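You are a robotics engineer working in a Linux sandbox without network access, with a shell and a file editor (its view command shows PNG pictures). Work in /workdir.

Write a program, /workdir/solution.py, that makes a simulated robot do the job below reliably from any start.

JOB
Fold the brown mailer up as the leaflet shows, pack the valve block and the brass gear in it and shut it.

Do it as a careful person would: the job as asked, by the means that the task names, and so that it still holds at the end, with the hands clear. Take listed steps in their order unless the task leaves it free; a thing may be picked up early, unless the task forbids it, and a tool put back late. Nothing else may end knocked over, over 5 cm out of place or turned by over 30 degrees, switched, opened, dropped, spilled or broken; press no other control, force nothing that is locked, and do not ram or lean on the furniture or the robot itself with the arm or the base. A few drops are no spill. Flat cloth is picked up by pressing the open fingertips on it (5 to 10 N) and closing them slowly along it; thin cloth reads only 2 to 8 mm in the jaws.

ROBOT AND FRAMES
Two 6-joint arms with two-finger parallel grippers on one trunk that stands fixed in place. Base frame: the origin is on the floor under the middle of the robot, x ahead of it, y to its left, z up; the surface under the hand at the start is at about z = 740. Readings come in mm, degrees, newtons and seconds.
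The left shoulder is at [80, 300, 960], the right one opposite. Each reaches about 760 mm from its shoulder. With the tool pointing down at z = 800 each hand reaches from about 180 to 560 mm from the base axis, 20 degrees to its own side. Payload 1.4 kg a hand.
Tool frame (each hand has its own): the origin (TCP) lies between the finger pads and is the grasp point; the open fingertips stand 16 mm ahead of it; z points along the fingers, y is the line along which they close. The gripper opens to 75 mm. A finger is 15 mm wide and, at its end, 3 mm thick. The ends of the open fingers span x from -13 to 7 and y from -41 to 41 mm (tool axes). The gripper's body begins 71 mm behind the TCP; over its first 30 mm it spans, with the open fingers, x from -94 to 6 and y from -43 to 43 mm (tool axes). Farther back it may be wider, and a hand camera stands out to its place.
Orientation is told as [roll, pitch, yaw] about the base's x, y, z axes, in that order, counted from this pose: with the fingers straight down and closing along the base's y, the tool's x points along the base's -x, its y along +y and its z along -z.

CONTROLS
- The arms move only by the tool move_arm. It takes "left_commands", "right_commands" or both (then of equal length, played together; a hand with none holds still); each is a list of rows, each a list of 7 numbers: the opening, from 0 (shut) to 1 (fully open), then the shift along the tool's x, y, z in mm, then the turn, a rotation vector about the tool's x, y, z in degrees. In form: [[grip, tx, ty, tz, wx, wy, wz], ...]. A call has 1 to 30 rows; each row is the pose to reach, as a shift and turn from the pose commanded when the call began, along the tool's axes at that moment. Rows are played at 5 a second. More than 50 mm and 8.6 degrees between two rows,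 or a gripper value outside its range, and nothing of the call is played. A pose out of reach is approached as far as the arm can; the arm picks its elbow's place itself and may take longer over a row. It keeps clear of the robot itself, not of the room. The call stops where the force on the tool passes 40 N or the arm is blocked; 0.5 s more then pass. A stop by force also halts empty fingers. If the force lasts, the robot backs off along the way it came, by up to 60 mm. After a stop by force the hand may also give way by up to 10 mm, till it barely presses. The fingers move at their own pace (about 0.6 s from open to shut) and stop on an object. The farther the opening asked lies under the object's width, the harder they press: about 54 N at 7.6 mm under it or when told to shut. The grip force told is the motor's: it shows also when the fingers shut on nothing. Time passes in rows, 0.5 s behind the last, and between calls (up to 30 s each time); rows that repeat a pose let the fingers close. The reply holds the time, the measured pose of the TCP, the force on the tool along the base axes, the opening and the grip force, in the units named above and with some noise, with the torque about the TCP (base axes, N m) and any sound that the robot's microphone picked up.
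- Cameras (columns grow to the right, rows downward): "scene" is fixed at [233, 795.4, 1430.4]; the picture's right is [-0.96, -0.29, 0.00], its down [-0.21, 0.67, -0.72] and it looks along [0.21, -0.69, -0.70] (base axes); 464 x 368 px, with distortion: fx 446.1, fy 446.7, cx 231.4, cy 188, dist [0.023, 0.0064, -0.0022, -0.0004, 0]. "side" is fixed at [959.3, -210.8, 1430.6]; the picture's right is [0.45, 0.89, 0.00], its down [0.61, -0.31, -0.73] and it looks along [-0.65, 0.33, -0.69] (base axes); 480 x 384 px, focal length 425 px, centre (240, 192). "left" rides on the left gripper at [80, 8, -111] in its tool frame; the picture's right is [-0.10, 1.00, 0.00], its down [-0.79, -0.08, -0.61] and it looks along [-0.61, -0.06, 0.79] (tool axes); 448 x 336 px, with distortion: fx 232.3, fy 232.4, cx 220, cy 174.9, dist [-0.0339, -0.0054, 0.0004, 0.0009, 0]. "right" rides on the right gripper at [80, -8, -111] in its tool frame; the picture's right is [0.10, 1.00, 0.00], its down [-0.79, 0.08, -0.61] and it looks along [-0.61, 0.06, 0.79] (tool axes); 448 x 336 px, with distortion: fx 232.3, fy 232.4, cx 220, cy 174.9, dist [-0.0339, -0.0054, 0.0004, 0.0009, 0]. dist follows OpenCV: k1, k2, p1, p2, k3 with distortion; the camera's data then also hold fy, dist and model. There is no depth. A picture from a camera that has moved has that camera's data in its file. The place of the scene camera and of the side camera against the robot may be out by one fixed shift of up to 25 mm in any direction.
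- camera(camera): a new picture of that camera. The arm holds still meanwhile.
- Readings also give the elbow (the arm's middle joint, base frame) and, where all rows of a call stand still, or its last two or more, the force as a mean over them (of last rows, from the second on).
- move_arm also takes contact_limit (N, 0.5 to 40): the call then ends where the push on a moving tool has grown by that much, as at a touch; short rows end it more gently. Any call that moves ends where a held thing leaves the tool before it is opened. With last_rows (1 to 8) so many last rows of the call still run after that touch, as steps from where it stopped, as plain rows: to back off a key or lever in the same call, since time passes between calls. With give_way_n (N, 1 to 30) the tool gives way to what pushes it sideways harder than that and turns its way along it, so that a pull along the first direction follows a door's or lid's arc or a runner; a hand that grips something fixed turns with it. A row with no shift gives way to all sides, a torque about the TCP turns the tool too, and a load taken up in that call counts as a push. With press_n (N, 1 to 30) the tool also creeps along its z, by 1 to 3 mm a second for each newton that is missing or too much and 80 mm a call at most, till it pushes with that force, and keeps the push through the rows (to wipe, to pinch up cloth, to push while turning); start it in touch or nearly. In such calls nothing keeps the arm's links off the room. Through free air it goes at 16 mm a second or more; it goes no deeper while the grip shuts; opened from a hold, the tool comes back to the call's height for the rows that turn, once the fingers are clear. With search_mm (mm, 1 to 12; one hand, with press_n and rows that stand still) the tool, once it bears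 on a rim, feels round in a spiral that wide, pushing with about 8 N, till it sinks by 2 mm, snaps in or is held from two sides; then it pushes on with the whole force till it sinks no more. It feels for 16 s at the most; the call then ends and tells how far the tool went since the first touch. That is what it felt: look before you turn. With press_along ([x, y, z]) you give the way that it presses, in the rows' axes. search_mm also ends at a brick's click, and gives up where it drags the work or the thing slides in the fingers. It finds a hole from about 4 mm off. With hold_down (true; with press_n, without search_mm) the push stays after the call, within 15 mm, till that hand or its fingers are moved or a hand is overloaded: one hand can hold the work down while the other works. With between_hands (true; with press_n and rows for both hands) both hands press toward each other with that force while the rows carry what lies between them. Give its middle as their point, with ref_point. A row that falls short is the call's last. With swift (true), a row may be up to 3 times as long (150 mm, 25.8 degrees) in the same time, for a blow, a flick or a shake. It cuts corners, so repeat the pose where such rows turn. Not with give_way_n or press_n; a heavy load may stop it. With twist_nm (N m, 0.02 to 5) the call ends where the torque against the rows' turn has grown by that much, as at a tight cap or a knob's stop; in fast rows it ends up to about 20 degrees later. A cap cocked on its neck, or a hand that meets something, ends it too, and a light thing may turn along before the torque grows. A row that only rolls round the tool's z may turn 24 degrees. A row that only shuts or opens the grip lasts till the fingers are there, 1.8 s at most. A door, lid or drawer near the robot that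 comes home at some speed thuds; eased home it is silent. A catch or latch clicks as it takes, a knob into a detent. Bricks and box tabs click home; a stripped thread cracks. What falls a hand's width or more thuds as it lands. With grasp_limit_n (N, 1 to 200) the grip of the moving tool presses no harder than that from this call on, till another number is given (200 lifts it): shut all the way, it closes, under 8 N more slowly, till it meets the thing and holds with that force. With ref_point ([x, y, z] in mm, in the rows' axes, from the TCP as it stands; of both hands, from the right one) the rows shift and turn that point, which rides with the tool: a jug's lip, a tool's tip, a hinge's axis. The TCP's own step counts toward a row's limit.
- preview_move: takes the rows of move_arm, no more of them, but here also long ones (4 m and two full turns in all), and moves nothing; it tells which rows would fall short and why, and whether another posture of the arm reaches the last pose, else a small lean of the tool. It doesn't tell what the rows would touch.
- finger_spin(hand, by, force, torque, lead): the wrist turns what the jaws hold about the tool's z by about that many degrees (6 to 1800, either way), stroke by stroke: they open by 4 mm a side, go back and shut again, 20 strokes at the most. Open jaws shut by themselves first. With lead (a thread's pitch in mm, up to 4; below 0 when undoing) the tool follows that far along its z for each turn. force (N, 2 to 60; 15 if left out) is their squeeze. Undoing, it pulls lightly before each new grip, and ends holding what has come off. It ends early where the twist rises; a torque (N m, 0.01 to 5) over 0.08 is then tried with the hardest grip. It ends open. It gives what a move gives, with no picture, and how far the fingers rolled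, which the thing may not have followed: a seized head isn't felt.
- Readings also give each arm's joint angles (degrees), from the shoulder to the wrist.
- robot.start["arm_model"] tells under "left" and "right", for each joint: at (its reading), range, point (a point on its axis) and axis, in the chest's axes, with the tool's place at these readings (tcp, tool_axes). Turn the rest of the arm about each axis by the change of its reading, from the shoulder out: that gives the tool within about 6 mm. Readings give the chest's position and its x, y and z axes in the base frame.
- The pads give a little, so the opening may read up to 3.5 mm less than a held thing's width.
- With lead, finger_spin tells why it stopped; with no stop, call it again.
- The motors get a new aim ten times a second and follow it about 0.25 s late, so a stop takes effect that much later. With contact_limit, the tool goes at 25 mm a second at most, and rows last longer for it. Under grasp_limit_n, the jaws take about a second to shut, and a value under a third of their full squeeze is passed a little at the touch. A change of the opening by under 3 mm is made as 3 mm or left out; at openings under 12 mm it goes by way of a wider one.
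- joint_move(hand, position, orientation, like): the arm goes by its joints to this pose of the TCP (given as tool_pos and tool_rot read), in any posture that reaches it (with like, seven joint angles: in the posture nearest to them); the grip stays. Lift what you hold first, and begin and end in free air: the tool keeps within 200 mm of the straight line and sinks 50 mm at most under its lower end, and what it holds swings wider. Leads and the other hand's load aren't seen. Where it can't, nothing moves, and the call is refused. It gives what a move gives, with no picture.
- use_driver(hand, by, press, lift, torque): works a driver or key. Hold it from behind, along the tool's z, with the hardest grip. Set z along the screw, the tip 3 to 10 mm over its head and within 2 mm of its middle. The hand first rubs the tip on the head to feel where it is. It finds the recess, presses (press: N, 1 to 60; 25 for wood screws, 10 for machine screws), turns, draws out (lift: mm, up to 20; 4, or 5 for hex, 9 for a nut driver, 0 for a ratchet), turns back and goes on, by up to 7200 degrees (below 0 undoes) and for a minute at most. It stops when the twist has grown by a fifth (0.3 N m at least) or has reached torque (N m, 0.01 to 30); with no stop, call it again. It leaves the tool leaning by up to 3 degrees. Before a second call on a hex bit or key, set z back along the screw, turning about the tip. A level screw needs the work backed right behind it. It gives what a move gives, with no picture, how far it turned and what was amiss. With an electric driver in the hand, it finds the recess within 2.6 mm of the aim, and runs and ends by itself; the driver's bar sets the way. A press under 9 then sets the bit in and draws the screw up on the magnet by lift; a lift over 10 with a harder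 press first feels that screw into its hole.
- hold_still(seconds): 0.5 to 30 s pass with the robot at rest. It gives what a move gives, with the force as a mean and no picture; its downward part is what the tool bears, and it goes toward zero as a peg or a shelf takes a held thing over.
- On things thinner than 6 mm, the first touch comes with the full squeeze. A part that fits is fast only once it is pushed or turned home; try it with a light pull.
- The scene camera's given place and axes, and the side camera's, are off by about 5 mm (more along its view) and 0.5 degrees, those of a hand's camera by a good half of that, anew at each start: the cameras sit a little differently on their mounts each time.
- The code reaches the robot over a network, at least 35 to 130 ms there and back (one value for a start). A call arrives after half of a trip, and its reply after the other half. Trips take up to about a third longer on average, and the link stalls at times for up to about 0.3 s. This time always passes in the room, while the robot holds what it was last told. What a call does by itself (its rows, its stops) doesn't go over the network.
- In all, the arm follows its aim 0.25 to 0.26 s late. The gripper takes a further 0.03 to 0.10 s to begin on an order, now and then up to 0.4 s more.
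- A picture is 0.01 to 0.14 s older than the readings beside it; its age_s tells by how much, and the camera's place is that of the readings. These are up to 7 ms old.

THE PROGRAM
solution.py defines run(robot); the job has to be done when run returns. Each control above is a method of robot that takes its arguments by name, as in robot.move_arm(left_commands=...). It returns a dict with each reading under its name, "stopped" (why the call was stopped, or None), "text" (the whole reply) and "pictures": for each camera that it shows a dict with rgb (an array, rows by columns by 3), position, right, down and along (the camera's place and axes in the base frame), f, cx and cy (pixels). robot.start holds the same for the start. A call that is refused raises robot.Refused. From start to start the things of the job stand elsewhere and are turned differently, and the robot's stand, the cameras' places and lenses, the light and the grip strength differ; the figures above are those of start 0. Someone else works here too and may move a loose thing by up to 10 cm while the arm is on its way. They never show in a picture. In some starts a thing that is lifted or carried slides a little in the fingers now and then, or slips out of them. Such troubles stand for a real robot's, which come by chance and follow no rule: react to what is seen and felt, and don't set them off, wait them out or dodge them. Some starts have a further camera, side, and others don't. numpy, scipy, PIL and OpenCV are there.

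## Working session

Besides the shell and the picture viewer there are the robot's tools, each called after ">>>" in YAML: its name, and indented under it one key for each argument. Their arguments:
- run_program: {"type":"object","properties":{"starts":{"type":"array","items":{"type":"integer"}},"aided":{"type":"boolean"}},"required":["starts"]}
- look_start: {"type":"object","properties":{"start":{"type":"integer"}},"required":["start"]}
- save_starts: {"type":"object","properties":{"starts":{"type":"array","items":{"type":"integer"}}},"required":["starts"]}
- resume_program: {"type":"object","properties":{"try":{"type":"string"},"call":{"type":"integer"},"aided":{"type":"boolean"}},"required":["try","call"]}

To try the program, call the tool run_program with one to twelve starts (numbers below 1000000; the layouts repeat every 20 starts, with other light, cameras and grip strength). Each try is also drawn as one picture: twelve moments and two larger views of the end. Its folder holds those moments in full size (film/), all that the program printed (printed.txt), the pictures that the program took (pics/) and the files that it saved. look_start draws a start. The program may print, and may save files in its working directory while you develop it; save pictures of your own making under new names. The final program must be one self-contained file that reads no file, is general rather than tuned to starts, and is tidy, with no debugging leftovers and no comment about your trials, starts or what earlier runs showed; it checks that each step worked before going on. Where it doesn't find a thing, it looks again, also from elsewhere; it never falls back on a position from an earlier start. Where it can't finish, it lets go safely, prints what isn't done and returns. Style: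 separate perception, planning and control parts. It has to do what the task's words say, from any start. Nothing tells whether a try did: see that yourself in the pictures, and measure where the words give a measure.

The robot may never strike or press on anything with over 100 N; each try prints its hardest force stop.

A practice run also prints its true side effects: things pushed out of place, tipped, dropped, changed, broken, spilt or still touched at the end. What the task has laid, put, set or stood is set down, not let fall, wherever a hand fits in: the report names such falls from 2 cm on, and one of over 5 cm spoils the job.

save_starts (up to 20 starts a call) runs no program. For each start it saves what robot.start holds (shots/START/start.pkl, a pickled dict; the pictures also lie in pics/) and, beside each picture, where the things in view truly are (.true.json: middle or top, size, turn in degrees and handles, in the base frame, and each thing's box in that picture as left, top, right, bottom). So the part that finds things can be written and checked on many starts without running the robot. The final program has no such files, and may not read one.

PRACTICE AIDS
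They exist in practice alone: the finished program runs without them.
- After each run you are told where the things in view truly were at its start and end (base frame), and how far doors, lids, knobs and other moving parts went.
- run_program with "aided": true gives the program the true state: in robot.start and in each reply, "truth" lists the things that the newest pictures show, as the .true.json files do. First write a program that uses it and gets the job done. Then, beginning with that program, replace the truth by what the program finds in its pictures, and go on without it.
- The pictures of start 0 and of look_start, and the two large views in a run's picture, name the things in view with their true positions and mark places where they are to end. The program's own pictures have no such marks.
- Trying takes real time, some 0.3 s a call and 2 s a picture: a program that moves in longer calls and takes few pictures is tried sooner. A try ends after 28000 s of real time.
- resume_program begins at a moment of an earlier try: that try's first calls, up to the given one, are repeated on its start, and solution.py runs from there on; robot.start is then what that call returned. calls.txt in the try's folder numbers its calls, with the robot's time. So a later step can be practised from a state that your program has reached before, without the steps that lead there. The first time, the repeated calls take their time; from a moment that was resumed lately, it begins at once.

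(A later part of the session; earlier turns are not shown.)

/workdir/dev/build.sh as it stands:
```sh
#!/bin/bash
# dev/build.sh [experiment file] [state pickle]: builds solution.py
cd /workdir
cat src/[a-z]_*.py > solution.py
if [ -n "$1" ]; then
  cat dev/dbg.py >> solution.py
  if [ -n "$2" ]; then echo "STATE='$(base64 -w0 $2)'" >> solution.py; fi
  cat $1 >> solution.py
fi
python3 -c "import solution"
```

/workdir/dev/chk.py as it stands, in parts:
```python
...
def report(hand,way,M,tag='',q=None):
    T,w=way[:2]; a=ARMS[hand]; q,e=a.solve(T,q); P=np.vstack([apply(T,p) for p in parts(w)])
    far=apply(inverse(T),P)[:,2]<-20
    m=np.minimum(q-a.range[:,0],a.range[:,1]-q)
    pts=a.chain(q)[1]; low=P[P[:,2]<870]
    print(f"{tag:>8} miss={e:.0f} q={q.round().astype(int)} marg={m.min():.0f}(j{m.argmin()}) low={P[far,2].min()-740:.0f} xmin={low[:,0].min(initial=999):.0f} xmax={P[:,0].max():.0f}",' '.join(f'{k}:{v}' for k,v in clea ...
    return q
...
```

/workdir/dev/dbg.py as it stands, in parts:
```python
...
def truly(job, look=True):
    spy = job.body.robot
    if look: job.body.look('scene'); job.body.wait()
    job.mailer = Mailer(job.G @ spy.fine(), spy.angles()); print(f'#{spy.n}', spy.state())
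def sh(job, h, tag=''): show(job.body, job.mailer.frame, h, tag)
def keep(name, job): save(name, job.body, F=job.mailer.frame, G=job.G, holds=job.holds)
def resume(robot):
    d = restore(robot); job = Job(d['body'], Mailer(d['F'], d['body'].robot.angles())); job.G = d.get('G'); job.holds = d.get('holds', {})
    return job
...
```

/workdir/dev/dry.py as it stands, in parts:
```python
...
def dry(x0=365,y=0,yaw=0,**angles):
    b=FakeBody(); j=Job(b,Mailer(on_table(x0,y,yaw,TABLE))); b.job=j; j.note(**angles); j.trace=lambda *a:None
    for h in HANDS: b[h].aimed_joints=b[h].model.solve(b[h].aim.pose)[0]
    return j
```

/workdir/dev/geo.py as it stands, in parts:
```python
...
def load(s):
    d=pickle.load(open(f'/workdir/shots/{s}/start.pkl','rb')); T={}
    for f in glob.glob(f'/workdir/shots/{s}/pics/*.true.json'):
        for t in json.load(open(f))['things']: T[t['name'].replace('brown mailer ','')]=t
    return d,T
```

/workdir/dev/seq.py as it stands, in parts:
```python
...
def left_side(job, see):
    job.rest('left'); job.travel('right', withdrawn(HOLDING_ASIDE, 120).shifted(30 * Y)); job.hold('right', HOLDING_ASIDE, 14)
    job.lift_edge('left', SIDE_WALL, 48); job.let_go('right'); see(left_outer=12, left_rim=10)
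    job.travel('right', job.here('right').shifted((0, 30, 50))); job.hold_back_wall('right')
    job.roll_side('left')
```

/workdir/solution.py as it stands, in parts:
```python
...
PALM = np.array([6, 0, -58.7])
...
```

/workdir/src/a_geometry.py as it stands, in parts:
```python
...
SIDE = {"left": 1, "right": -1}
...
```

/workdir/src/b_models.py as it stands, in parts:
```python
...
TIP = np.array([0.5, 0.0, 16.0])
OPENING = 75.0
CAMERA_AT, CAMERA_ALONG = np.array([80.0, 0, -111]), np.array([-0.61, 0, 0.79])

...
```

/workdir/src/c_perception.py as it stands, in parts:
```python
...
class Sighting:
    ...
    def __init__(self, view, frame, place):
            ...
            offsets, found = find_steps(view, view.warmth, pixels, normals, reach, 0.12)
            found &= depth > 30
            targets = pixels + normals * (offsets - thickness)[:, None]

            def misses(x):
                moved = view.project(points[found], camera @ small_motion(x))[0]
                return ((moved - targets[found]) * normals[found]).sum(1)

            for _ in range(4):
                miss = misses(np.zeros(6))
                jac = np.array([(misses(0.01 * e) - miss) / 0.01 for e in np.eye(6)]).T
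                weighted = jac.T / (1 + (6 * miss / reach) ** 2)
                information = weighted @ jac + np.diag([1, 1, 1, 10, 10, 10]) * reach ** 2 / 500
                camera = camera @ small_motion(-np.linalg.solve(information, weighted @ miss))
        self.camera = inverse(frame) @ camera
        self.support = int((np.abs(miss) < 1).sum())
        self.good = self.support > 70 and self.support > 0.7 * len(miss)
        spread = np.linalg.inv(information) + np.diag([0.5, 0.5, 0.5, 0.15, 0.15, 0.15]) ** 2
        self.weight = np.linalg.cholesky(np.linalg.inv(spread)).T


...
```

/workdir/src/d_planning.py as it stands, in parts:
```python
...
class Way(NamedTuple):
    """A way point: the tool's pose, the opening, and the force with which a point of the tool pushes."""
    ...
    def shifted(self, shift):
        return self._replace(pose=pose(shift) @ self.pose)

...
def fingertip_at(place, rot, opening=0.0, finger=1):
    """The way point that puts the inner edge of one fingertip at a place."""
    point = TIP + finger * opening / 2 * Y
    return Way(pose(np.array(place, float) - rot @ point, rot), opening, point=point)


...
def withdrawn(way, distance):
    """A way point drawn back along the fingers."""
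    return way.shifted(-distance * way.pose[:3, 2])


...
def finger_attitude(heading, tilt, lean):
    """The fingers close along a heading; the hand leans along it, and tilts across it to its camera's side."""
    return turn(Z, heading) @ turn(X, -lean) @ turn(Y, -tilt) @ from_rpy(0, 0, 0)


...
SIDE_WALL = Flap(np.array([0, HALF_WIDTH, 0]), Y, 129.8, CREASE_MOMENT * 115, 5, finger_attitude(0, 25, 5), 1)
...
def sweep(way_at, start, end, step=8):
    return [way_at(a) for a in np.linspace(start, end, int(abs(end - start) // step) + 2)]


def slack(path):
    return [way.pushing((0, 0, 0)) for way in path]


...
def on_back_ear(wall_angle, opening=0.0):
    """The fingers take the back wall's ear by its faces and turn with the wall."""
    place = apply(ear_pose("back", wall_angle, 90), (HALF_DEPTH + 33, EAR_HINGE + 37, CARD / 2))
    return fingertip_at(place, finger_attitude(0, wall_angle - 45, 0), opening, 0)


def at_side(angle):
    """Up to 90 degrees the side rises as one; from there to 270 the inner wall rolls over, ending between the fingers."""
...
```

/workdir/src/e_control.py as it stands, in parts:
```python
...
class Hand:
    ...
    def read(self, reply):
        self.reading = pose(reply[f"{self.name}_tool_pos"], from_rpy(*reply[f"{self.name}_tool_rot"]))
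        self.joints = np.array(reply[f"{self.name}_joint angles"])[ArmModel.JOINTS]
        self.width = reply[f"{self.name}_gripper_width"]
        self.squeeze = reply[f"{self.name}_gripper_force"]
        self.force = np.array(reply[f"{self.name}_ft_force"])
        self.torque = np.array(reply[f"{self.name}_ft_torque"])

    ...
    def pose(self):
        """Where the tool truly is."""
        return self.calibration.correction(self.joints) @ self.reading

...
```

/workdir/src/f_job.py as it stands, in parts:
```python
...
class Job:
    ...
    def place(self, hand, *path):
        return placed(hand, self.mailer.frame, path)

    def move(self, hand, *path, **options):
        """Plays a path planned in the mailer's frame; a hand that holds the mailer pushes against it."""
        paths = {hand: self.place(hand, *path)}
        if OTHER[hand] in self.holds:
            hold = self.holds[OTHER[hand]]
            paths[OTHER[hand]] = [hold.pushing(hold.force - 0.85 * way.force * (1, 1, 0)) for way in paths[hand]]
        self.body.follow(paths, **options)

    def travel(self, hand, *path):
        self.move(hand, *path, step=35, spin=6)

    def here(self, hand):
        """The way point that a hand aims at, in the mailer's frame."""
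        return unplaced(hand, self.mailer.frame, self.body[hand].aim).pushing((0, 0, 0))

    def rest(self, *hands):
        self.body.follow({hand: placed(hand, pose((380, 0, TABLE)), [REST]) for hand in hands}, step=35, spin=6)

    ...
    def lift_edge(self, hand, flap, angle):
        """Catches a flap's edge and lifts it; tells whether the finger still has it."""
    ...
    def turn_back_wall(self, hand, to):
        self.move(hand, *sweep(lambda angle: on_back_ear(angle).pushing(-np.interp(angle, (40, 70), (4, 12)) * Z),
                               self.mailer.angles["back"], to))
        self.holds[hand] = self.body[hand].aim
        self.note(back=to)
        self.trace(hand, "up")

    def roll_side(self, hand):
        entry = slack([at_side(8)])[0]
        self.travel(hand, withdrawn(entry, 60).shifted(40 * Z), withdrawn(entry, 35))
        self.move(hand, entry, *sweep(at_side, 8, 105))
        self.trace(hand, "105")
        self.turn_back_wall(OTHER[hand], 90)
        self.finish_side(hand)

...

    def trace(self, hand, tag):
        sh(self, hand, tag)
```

```bash
cd /workdir
python3 - <<'E'
s=open('src/b_models.py').read()
s=s.replace("OPENING = 75.0\n","PALM = np.array([6.0, 0.0, -58.7])\nOPENING = 75.0\n")
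open('src/b_models.py','w').write(s)
s=open('src/d_planning.py').read()
s+='''

def on_rim(opening, height=0.0, force=0.0):
    """The fingers straddle the double wall, and the palm lies over its top."""
    rot = finger_attitude(0, 43, 0)
    return Way(pose(np.array([-30, 94.5, 68 + height]) - rot @ PALM, rot), opening, -force * Z, PALM)
'''
open('src/d_planning.py','w').write(s)
s=open('src/f_job.py').read()
a=s.index("    def roll_side"); b=s.index("    def trace")
s=s[:a]+'''    def raise_side(self, hand):
        entry = slack([at_side(8)])[0]
        self.travel(hand, withdrawn(entry, 60).shifted(40 * Z), withdrawn(entry, 35))
        self.move(hand, entry, *sweep(at_side, 8, 105))
        self.trace(hand, "105")

    def roll_side(self, hand):
        for a, b in ((105, 165), (165, 180), (180, 195), (195, 255)):
            self.move(hand, *sweep(at_side, a, b))
            self.trace(hand, b)

    def seat_side(self, hand):
        self.move(hand, on_rim(30, 16), on_rim(28, 5))
        self.move(hand, *[on_rim(0, 5)] * 6, grasp_limit_n=40)
        self.trace(hand, "pinch")
        self.move(hand, *[on_rim(20, 5)] * 3)
        self.move(hand, *[on_rim(0, 5)] * 6, grasp_limit_n=7)
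        for force in (8, 14, 18, 22):
            self.move(hand, *[on_rim(0, 0, force)] * 2)
            if np.linalg.norm(self.body[hand].force) > 30:
                break
        self.trace(hand, force)
        self.move(hand, *[on_rim(20, 0, force)] * 3)
        self.trace(hand, "open")
        self.move(hand, on_rim(24), on_rim(24, 6))

    def hold_side(self, hand):
        self.move(hand, on_rim(24, 3), on_rim(24, 0, 6), *[on_rim(0, 0, 14)] * 5, grasp_limit_n=25)
        self.holds[hand] = self.body[hand].aim

    def release(self, hand, opening=36):
        del self.holds[hand]
        way = self.here(hand)
        self.move(hand, way, way, *[way._replace(opening=opening)] * 3)
        self.travel(hand, self.here(hand).shifted((-30, 0, 80)))

'''+s[b:]
open('src/f_job.py','w').write(s)
s=open('dev/seq.py').read()
s=s.replace("    job.roll_side('left')","    job.raise_side('left'); job.turn_back_wall('right', 90); job.roll_side('left'); job.seat_side('left')")
s+='''def right_side(job, see):
    job.hold_side('left'); job.release('right'); job.rest('right'); see()
    job.lift_edge('right', SIDE_WALL, 48); see(right_outer=12, right_rim=10)
    job.raise_side('right'); job.roll_side('right'); job.seat_side('right')
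'''
open('dev/seq.py','w').write(s)
E
cat > dev/c2.py <<'E'
exec(open('/workdir/dev/dry.py').read()); exec(open('/workdir/dev/seq.py').read())
j=dry(380,back=90,front=91,left_front_ear=90,right_front_ear=90,left_back_ear=90,right_back_ear=90,left_outer=90,left_rim=90,left_inner=90)
j.body['left'].aim=j.place('left',on_rim(24,12))[0]; j.body['right'].aim=j.holds['right']=j.place('right',on_back_ear(90))[0]
right_side(j,j.note)
report('left',j.place('left',on_rim(9))[0],j.mailer)
E
python3 dev/c2.py; cat > dev/x12.py <<'E'
def main(robot):
    job = resume(robot); body = job.body; spy = body.robot; see = lambda **k: truly(job); see()
    right_side(job, see); job.holds['right'] = 0; job.release('right'); job.rest('right'); job.release('left'); job.rest('left'); see(); keep('s13', job)
E
cat dev/seq.py >> dev/x12.py; dev/build.sh dev/x12.py runs/063_start17/s12.pkl
```

```text
3 right_side:22>release:168 T {'r:rfe': (6, '1/8'), 'r:rbe': (-2, '1/8')}
5 right_side:23>lift_edge:64 T {'r:rw': (1, '18/19')}
9 right_side:24>raise_side:137 w {'r:table': (11, '4/29')}
         miss=0 q=[ 39  28 132 -17 115  31] marg=43(j2) low=40 xmin=231 xmax=421 lid:6@C lfe:2@b lbe:2@a lw:6@C lo:-1@b lr:-1@b li:0@A
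```

>>> resume_program:
  try: "063_start17"
  call: 235
  aided: true

```text
start 17: the program ran to its end; ended at 529 s after 38 calls; force stops 0; side effects: none; picture: runs/064_start17/film.png
truly, at the start (base frame, mm): brown mailer middle [379.0, 4.0, 741.0], turned -98.0 degrees; valve block middle [484.0, 325.0, 748.0], turned -75.0 degrees; brown mailer inside top [383.0, 3.0, 743.0], turned -98.0 degrees; brass gear middle [558.0, -288.0, 748.0], turned 89.0 degrees; brown mailer right inner wall middle [351.0, -194.0, 741.0], turned to 0.0 degrees (shut 90.0, open 0.0); brown mailer left inner wall middle [406.0, 201.0, 741.0], turned to 0.0 degrees (shut 90.0, open 0.0); brown mailer right wall top middle [356.0, -160.0, 741.0], turned to 0.0 degrees (shut 90.0, open 0.0); brown mailer left wall top middle [402.0, 167.0, 741.0], turned to 0.0 degrees (shut 90.0, open 0.0); brown mailer right outer wall middle [360.0, -125.0, 741.0], turned to -0.0 degrees (shut 90.0, open 0.0); brown mailer right front ear middle [276.0, -103.0, 741.0], turned to -0.0 degrees (shut 90.0, open 0.0); brown mailer left front ear middle [310.0, 135.0, 741.0], turned to -0.0 degrees (shut 90.0, open 0.0)
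truly, at the end (base frame, mm): brown mailer middle [383.0, -2.0, 741.0], turned -96.0 degrees; valve block middle [484.0, 325.0, 748.0], turned -75.0 degrees; brass gear middle [558.0, -288.0, 748.0], turned 89.0 degrees; brown mailer right wall top middle [368.0, -139.0, 794.0], turned to 54.4 degrees (shut 90.0, open 0.0); brown mailer right lid wing middle [426.0, -118.0, 860.0], turned to 0.0 degrees (shut 90.0, open 0.0); brown mailer right inner wall middle [371.0, -111.0, 812.0], turned to 45.4 degrees (shut 90.0, open 0.0); brown mailer left lid wing middle [451.0, 101.0, 860.0], turned to 0.0 degrees (shut 90.0, open 0.0); brown mailer right outer wall middle [370.0, -120.0, 766.0], turned to 50.5 degrees (shut 90.0, open 0.0); brown mailer left wall top middle [394.0, 92.0, 805.0], turned to 88.6 degrees (shut 90.0, open 0.0); brown mailer left front ear middle [363.0, 96.0, 771.0], turned to 89.5 degrees (shut 90.0, open 0.0); brown mailer right front ear middle [342.0, -93.0, 771.0], turned to 89.3 degrees (shut 90.0, open 0.0); brown mailer left outer wall middle [394.0, 96.0, 773.0], turned to 89.6 degrees (shut 90.0, open 0.0); brown mailer right back ear middle [404.0, -101.0, 772.0], turned to 86.8 degrees (shut 90.0, open 0.0); brown mailer left inner wall middle [393.0, 89.0, 774.0], turned to 90.7 degrees (shut 90.0, open 0.0); brown mailer tuck flap middle [438.0, -8.0, 942.0], turned to -0.9 degrees (shut 90.0, open 0.0); brown mailer lid middle [438.0, -8.0, 859.0], turned to 0.5 degrees (shut 90.0, open 0.0)
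truly, parts that move: brown mailer right inner wall turns from 90 (shut) to 0 (open) degrees: 0 at the start, 0 to 79.3 on the way, 45.4 at the end; brown mailer left inner wall turns from 90 (shut) to 0 (open) degrees: 0 at the start, 0 to 111.2 on the way, 90.7 at the end; brown mailer right wall top turns from 90 (shut) to 0 (open) degrees: 0 at the start, 0 to 98.2 on the way, 54.4 at the end; brown mailer left wall top turns from 90 (shut) to 0 (open) degrees: 0 at the start, 0 to 89.9 on the way, 88.6 at the end; brown mailer right outer wall turns from 90 (shut) to 0 (open) degrees: -0 at the start, -0 to 90.4 on the way, 50.5 at the end; brown mailer right front ear turns from 90 (shut) to 0 (open) degrees: -0 at the start, -0 to 90 on the way, 89.3 at the end; brown mailer left front ear turns from 90 (shut) to 0 (open) degrees: -0 at the start, -0 to 89.9 on the way, 89.5 at the end; brown mailer left outer wall turns from 90 (shut) to 0 (open) degrees: 87.1 at the start, 87.1 to 90.4 on the way, 89.6 at the end
#237 381.2 -1.6 y-6.3 t0 F=91 B=90 lfe=90 lbe=89? lo=90 lr=89 li=90 rfe=87 rbe=87
#243 381.2 -1.2 y-6.1 t0 F=91 B=90 lfe=90 lbe=89? lo=90 lr=90 li=91 rfe=88 rbe=86
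#249 382.2 -1.2 y-5.8 t0 F=91 B=90 lfe=90 lbe=89? lo=90 lr=90 li=90 rfe=88 rbe=86 ro=14 rr=7
#251 105 r tip=-1.0 -82.3 111.1 err=-1.0 11.3 5.5 P=-0.1 2.0 -3.3 |F|=4 w=22/0 | 382.0 -1.2 y-5.9 t0 F=91 B=90 lfe=90 lbe=89? lo=90 lr=90 li=90 rfe=90 rbe=90 ro=90 rr=16 ri=8
#252 165 r tip=-7.0 -60.2 74.2 err=-7.0 -0.1 -5.7 P=2.8 2.2 -3.0 |F|=5 w=60/0 | 382.0 -1.4 y-5.8 t0 F=91 B=90 lfe=90 lbe=89? lo=90 lr=90 li=91 rfe=90 rbe=89 ro=88 rr=70 ri=13
#253 180 r tip=-6.8 -66.1 60.6 err=-6.8 -8.6 -8.6 P=4.1 3.5 -6.7 |F|=9 w=46/0 | 382.0 -1.8 y-5.9 t0 F=91 B=90 lfe=90 lbe=89? lo=90 lr=90 li=91 rfe=90 rbe=89 ro=81 rr=89 ri=18
#254 195 r tip=-5.7 -62.9 53.1 err=-5.7 -5.2 -6.3 P=1.4 2.3 -4.5 |F|=6 w=46/0 | 382.0 -1.2 y-5.9 t0 F=91 B=90 lfe=90 lbe=89? lo=90 lr=90 li=91 rfe=90 rbe=89 ro=82 rr=76 ri=42
#255 255 r tip=-1.9 -79.5 32.9 err=-1.9 1.7 0.6 P=3.9 4.5 -7.3 |F|=12 w=21/5 | 382.2 -1.2 y-5.8 t0 F=91 B=90 lfe=90 lbe=89? lo=90 lr=90 li=91 rfe=90 rbe=90 ro=90 rr=98 ri=62
#257 pinch r tip=-29.4 -91.7 74.4 err=0.6 2.8 1.4 P=-0.4 -3.3 0.8 |F|=6 w=20/34 | 383.0 -1.2 y-5.8 t0 F=91 B=90 lfe=90 lbe=89? lo=90 lr=90 li=91 rfe=90 rbe=90 ro=90 rr=87 ri=77
#263 22 r tip=-30.9 -93.6 61.8 err=-0.9 0.9 -6.2 P=0.1 -2.2 -20.9 |F|=17 w=22/9 | 383.2 -1.2 y-5.6 t0 F=91 B=90 lfe=90 lbe=89? lo=90 lr=90 li=91 rfe=90 rbe=90 ro=89 rr=86 ri=79
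#264 open r tip=-30.8 -93.6 61.7 err=-0.8 0.9 -6.3 P=-0.8 -2.7 -20.8 |F|=17 w=22/9 | 383.2 -1.2 y-5.6 t0 F=91 B=90 lfe=90 lbe=89? lo=90 lr=90 li=91 rfe=90 rbe=90 ro=89 rr=86 ri=79
#273 383.0 -2.4 y-6.5 t0 F=91? B=90? lfe=90 lbe=89? lo=90 lr=89 li=91 rfe=89 rbe=87 ro=50 rr=54 ri=45
SAVED s13 273
```

```bash
cd /workdir
python3 - <<'E'
s=open('src/d_planning.py').read()
s+='''

def at_foot_of_side(opening, lean=0.0):
    """The fingertips straddle the double wall just over the floor."""
    return fingertip_at((0, 100.5 - max(opening, 12) / 2 + 3 * (opening > 0), 9.5), finger_attitude(0, 28, lean), opening, 0)
'''
open('src/d_planning.py','w').write(s)
s=open('src/f_job.py').read()
a=s.index("        self.move(hand, on_rim(30, 16)"); b=s.index("        self.move(hand, *[on_rim(0, 5)] * 6, grasp_limit_n=7)")
s=s[:a]+'''        for _ in range(4):
            self.move(hand, at_foot_of_side(34, 7), *[at_foot_of_side(0, 7)] * 4, *[at_foot_of_side(0)] * 3, grasp_limit_n=200, spin=2)
            self.trace(hand, "pinch")
            if self.body[hand].width < 10.5:
                break
        self.move(hand, *[at_foot_of_side(20)] * 3, on_rim(20, 5))
'''+s[b:]
open('src/f_job.py','w').write(s)
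E
cat > dev/x12.py <<'E'
def main(robot):
    job = resume(robot); body = job.body; spy = body.robot; see = lambda **k: truly(job); see()
    seat = job.seat_side; job.trace = lambda *a: None
    def s2(h): del job.trace; sh(job, h); keep('s13', job); seat(h)
    job.seat_side = s2
    right_side(job, see); job.holds['right'] = 0; job.release('right'); job.rest('right'); job.release('left'); job.rest('left'); see(); keep('s14', job)
E
cat dev/seq.py >> dev/x12.py; dev/build.sh dev/x12.py runs/063_start17/s12.pkl
```

```text
(no output)
```

>>> resume_program:
  try: "063_start17"
  call: 235
  aided: true

```text
start 17: the program ran to its end; ended at 529 s after 37 calls; force stops 0; side effects: none; picture: runs/065_start17/film.png
truly, at the start (base frame, mm): brown mailer middle [379.0, 4.0, 741.0], turned -98.0 degrees; valve block middle [484.0, 325.0, 748.0], turned -75.0 degrees; brown mailer inside top [383.0, 3.0, 743.0], turned -98.0 degrees; brass gear middle [558.0, -288.0, 748.0], turned 89.0 degrees; brown mailer right inner wall middle [351.0, -194.0, 741.0], turned to 0.0 degrees (shut 90.0, open 0.0); brown mailer left inner wall middle [406.0, 201.0, 741.0], turned to 0.0 degrees (shut 90.0, open 0.0); brown mailer right wall top middle [356.0, -160.0, 741.0], turned to 0.0 degrees (shut 90.0, open 0.0); brown mailer left wall top middle [402.0, 167.0, 741.0], turned to 0.0 degrees (shut 90.0, open 0.0); brown mailer right outer wall middle [360.0, -125.0, 741.0], turned to -0.0 degrees (shut 90.0, open 0.0); brown mailer right front ear middle [276.0, -103.0, 741.0], turned to -0.0 degrees (shut 90.0, open 0.0); brown mailer left front ear middle [310.0, 135.0, 741.0], turned to -0.0 degrees (shut 90.0, open 0.0)
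truly, at the end (base frame, mm): brown mailer middle [384.0, -2.0, 741.0], turned -96.0 degrees; valve block middle [484.0, 325.0, 748.0], turned -75.0 degrees; brass gear middle [558.0, -288.0, 748.0], turned 89.0 degrees; brown mailer right lid wing middle [427.0, -118.0, 860.0], turned to 0.0 degrees (shut 90.0, open 0.0); brown mailer left lid wing middle [452.0, 102.0, 860.0], turned to 0.0 degrees (shut 90.0, open 0.0); brown mailer right wall top middle [374.0, -96.0, 804.0], turned to 91.6 degrees (shut 90.0, open 0.0); brown mailer left wall top middle [395.0, 93.0, 805.0], turned to 89.3 degrees (shut 90.0, open 0.0); brown mailer left front ear middle [364.0, 96.0, 771.0], turned to 89.5 degrees (shut 90.0, open 0.0); brown mailer right outer wall middle [373.0, -100.0, 773.0], turned to 89.6 degrees (shut 90.0, open 0.0); brown mailer right front ear middle [343.0, -93.0, 771.0], turned to 89.5 degrees (shut 90.0, open 0.0); brown mailer left outer wall middle [395.0, 96.0, 773.0], turned to 89.6 degrees (shut 90.0, open 0.0); brown mailer right inner wall middle [374.0, -93.0, 773.0], turned to 87.7 degrees (shut 90.0, open 0.0); brown mailer right back ear middle [405.0, -100.0, 772.0], turned to 89.5 degrees (shut 90.0, open 0.0); brown mailer tuck flap middle [439.0, -8.0, 942.0], turned to -0.9 degrees (shut 90.0, open 0.0); brown mailer lid middle [439.0, -8.0, 859.0], turned to 0.5 degrees (shut 90.0, open 0.0); brown mailer front wall middle [329.0, 4.0, 773.0], turned to 90.9 degrees (shut 90.0, open 0.0)
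truly, parts that move: brown mailer right inner wall turns from 90 (shut) to 0 (open) degrees: 0 at the start, 0 to 107 on the way, 87.7 at the end; brown mailer left inner wall turns from 90 (shut) to 0 (open) degrees: 0 at the start, 0 to 0 on the way, 0 at the end; brown mailer right wall top turns from 90 (shut) to 0 (open) degrees: 0 at the start, 0 to 98.2 on the way, 91.6 at the end; brown mailer left wall top turns from 90 (shut) to 0 (open) degrees: 0 at the start, 0 to 90.6 on the way, 89.3 at the end; brown mailer right outer wall turns from 90 (shut) to 0 (open) degrees: -0 at the start, -0 to 90.4 on the way, 89.6 at the end; brown mailer right front ear turns from 90 (shut) to 0 (open) degrees: -0 at the start, -0 to 90 on the way, 89.5 at the end; brown mailer left front ear turns from 90 (shut) to 0 (open) degrees: -0 at the start, -0 to 89.9 on the way, 89.5 at the end; brown mailer left outer wall turns from 90 (shut) to 0 (open) degrees: 89.6 at the start, 89.6 to 90.4 on the way, 89.6 at the end
#237 381.2 -1.6 y-6.3 t0 F=91 B=90 lfe=90 lbe=89? lo=90 lr=89 li=90? rfe=87 rbe=87
#243 381.2 -1.2 y-6.1 t0 F=91 B=90 lfe=90 lbe=89? lo=90 lr=91 li=90? rfe=87 rbe=86
#249 382.0 -1.0 y-5.9 t0 F=91 B=90 lfe=90 lbe=89? lo=90 lr=91 li=90? rfe=87 rbe=86 ro=15 rr=6
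#255  r tip=-2.1 -80.3 33.0 err=-2.1 0.9 0.8 P=3.2 3.6 -7.1 |F|=11 w=21/7 | 382.2 -1.0 y-5.9 t0 F=91 B=90 lfe=90 lbe=89? lo=90 lr=91 li=90? rfe=90 rbe=90 ro=90 rr=98 ri=62
SAVED s13 255
#256 pinch r tip=2.0 -95.0 12.7 err=2.0 -0.5 3.2 P=3.7 3.5 -7.3 |F|=9 w=8/51 | 384.0 -1.0 y-5.9 t0 F=91 B=90 lfe=90 lbe=89? lo=90 lr=91 li=90? rfe=90 rbe=90 ro=90 rr=73 ri=107
#259 EXTRA {'heard': 'click, click'} None
#262 22 r tip=-32.2 -97.9 63.8 err=-2.2 -3.4 -4.2 P=3.8 0.1 -29.6 |F|=24 w=9/21 | 384.0 -1.0 y-5.9 t0 F=91 B=90 lfe=90 lbe=89? lo=90 lr=91 li=90? rfe=90 rbe=90 ro=90 rr=80 ri=101
#263 open r tip=-36.7 -101.0 59.1 err=-6.7 -6.5 -8.9 P=0.4 -0.9 -16.9 |F|=18 w=20/0 | 384.0 -1.0 y-5.9 t0 F=91 B=90 lfe=90 lbe=89? lo=90 lr=91 li=90? rfe=90 rbe=90 ro=90 rr=92 ri=88
#272 384.0 -2.0 y-6.3 t0 F=91 B=90? lfe=90 lbe=89? lo=90 lr=89 li=90? rfe=90 rbe=90 ro=90 rr=92 ri=88
SAVED s14 272
```

```bash
cd /workdir
python3 - <<'E'
import json,glob
for s in range(20):
    T={}
    for f in glob.glob(f'/workdir/shots/{s}/pics/*.true.json'):
        d=json.load(open(f)); d=d if isinstance(d,list) else d.get('things',d)
        for t in d: T[t['name']]=t
    r=lambda n:(lambda t:f"{t['centre'][0]:4.0f},{t['centre'][1]:4.0f},{t['yaw']:4.0f}")(T[n]) if n in T else '   -          '
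    print(s, r('brown mailer'),'|',r('valve block'),'|',r('brass gear'),'|', 'side' if glob.glob(f'/workdir/shots/{s}/pics/*side.png') else '', [n for n in T if 'mailer' not in n and n not in('valve block','brass gear')])
E
```

```text
0  344,  93, -69 |  412, 461,-143 |  374,-187,-106 | side []
1  341, -38, -72 |  483, 294, -80 |  524,-240, 171 | side []
2  318, -28,-102 |  434, 268,  17 |  431,-402, 163 | side []
3  256, 134, -90 |  368, 377, -47 |  369,-213,-121 | side []
4  257, 134, -85 |  409, 345,-142 |  310,-195,  54 | side []
5  380, 133, -96 |  459, 413,  98 |  537,-122,-171 | side []
6  320, -43,-105 |  473, 177,-116 |  479,-339,-164 | side []
7  358, -96, -86 |  484, 236,  70 |  585,-321,-124 | side []
8  285,  58, -87 |  407, 328, -51 |  493,-237,-172 | side []
9  295,-116, -63 |  427, 144,  48 |  444,-345,  71 | side []
10  377, -39, -95 |  492, 306, -61 |  624,-239,  40 | side []
11  317,  17,-108 |  514, 364,  73 |  395,-353, 103 | side []
12  424,  66, -86 |  588, 263, 150 |  579,-185, -55 | side []
13  271,  70, -63 |  439, 318,  10 |  524,-304,  -5 | side []
14  300, 126,-103 |  460, 272, 169 |  510,-121, -79 | side []
15  385, 164,-119 |  617, 371, -82 |  583,-223,-127 | side []
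16  248, -48,-125 |  316, 233,  52 |  354,-356,-133 | side []
17  379,   4, -98 |  484, 325, -75 |  558,-288,  89 | side []
18  430,  82, -82 |  481, 479, -95 |  488,-265, -96 | side []
19  403, 180,-122 |  593, 418,-155 |  548,-106, -42 | side []
```

```bash
cd /workdir && ls dev src && wc -l src/*.py dev/seq.py dev/dbg.py
```

```text
dev:
an1.py
an2.py
an3.py
an4.py
base.py
blank.png
build.sh
c1.py
c2.py
c3.py
calib.pkl
chk.py
d1.py
d2.py
dbg.py
dry.py
e1.py
e2.py
e3.py
e4.py
e5.py
e6.py
e7.py
fit0.py
geo.py
m_scene0.png
m_scene1.png
m_side.png
m_side0.png
m_side1.png
mont.py
s0_left.png
s0_right.png
s0_scene.png
s0_side.png
seq.py
sum.py
t.png
x1.py
x10.py
x11.py
x12.py
x13.py
x2.py
x3.py
x4.py
x5.py
x6.py
x7.py
x8.py
x9.py

src:
a_geometry.py
b_models.py
c_perception.py
d_planning.py
e_control.py
f_job.py
  109 src/a_geometry.py
  169 src/b_models.py
  153 src/c_perception.py
  247 src/d_planning.py
  140 src/e_control.py
  173 src/f_job.py
   24 dev/seq.py
   79 dev/dbg.py
 1094 total
```

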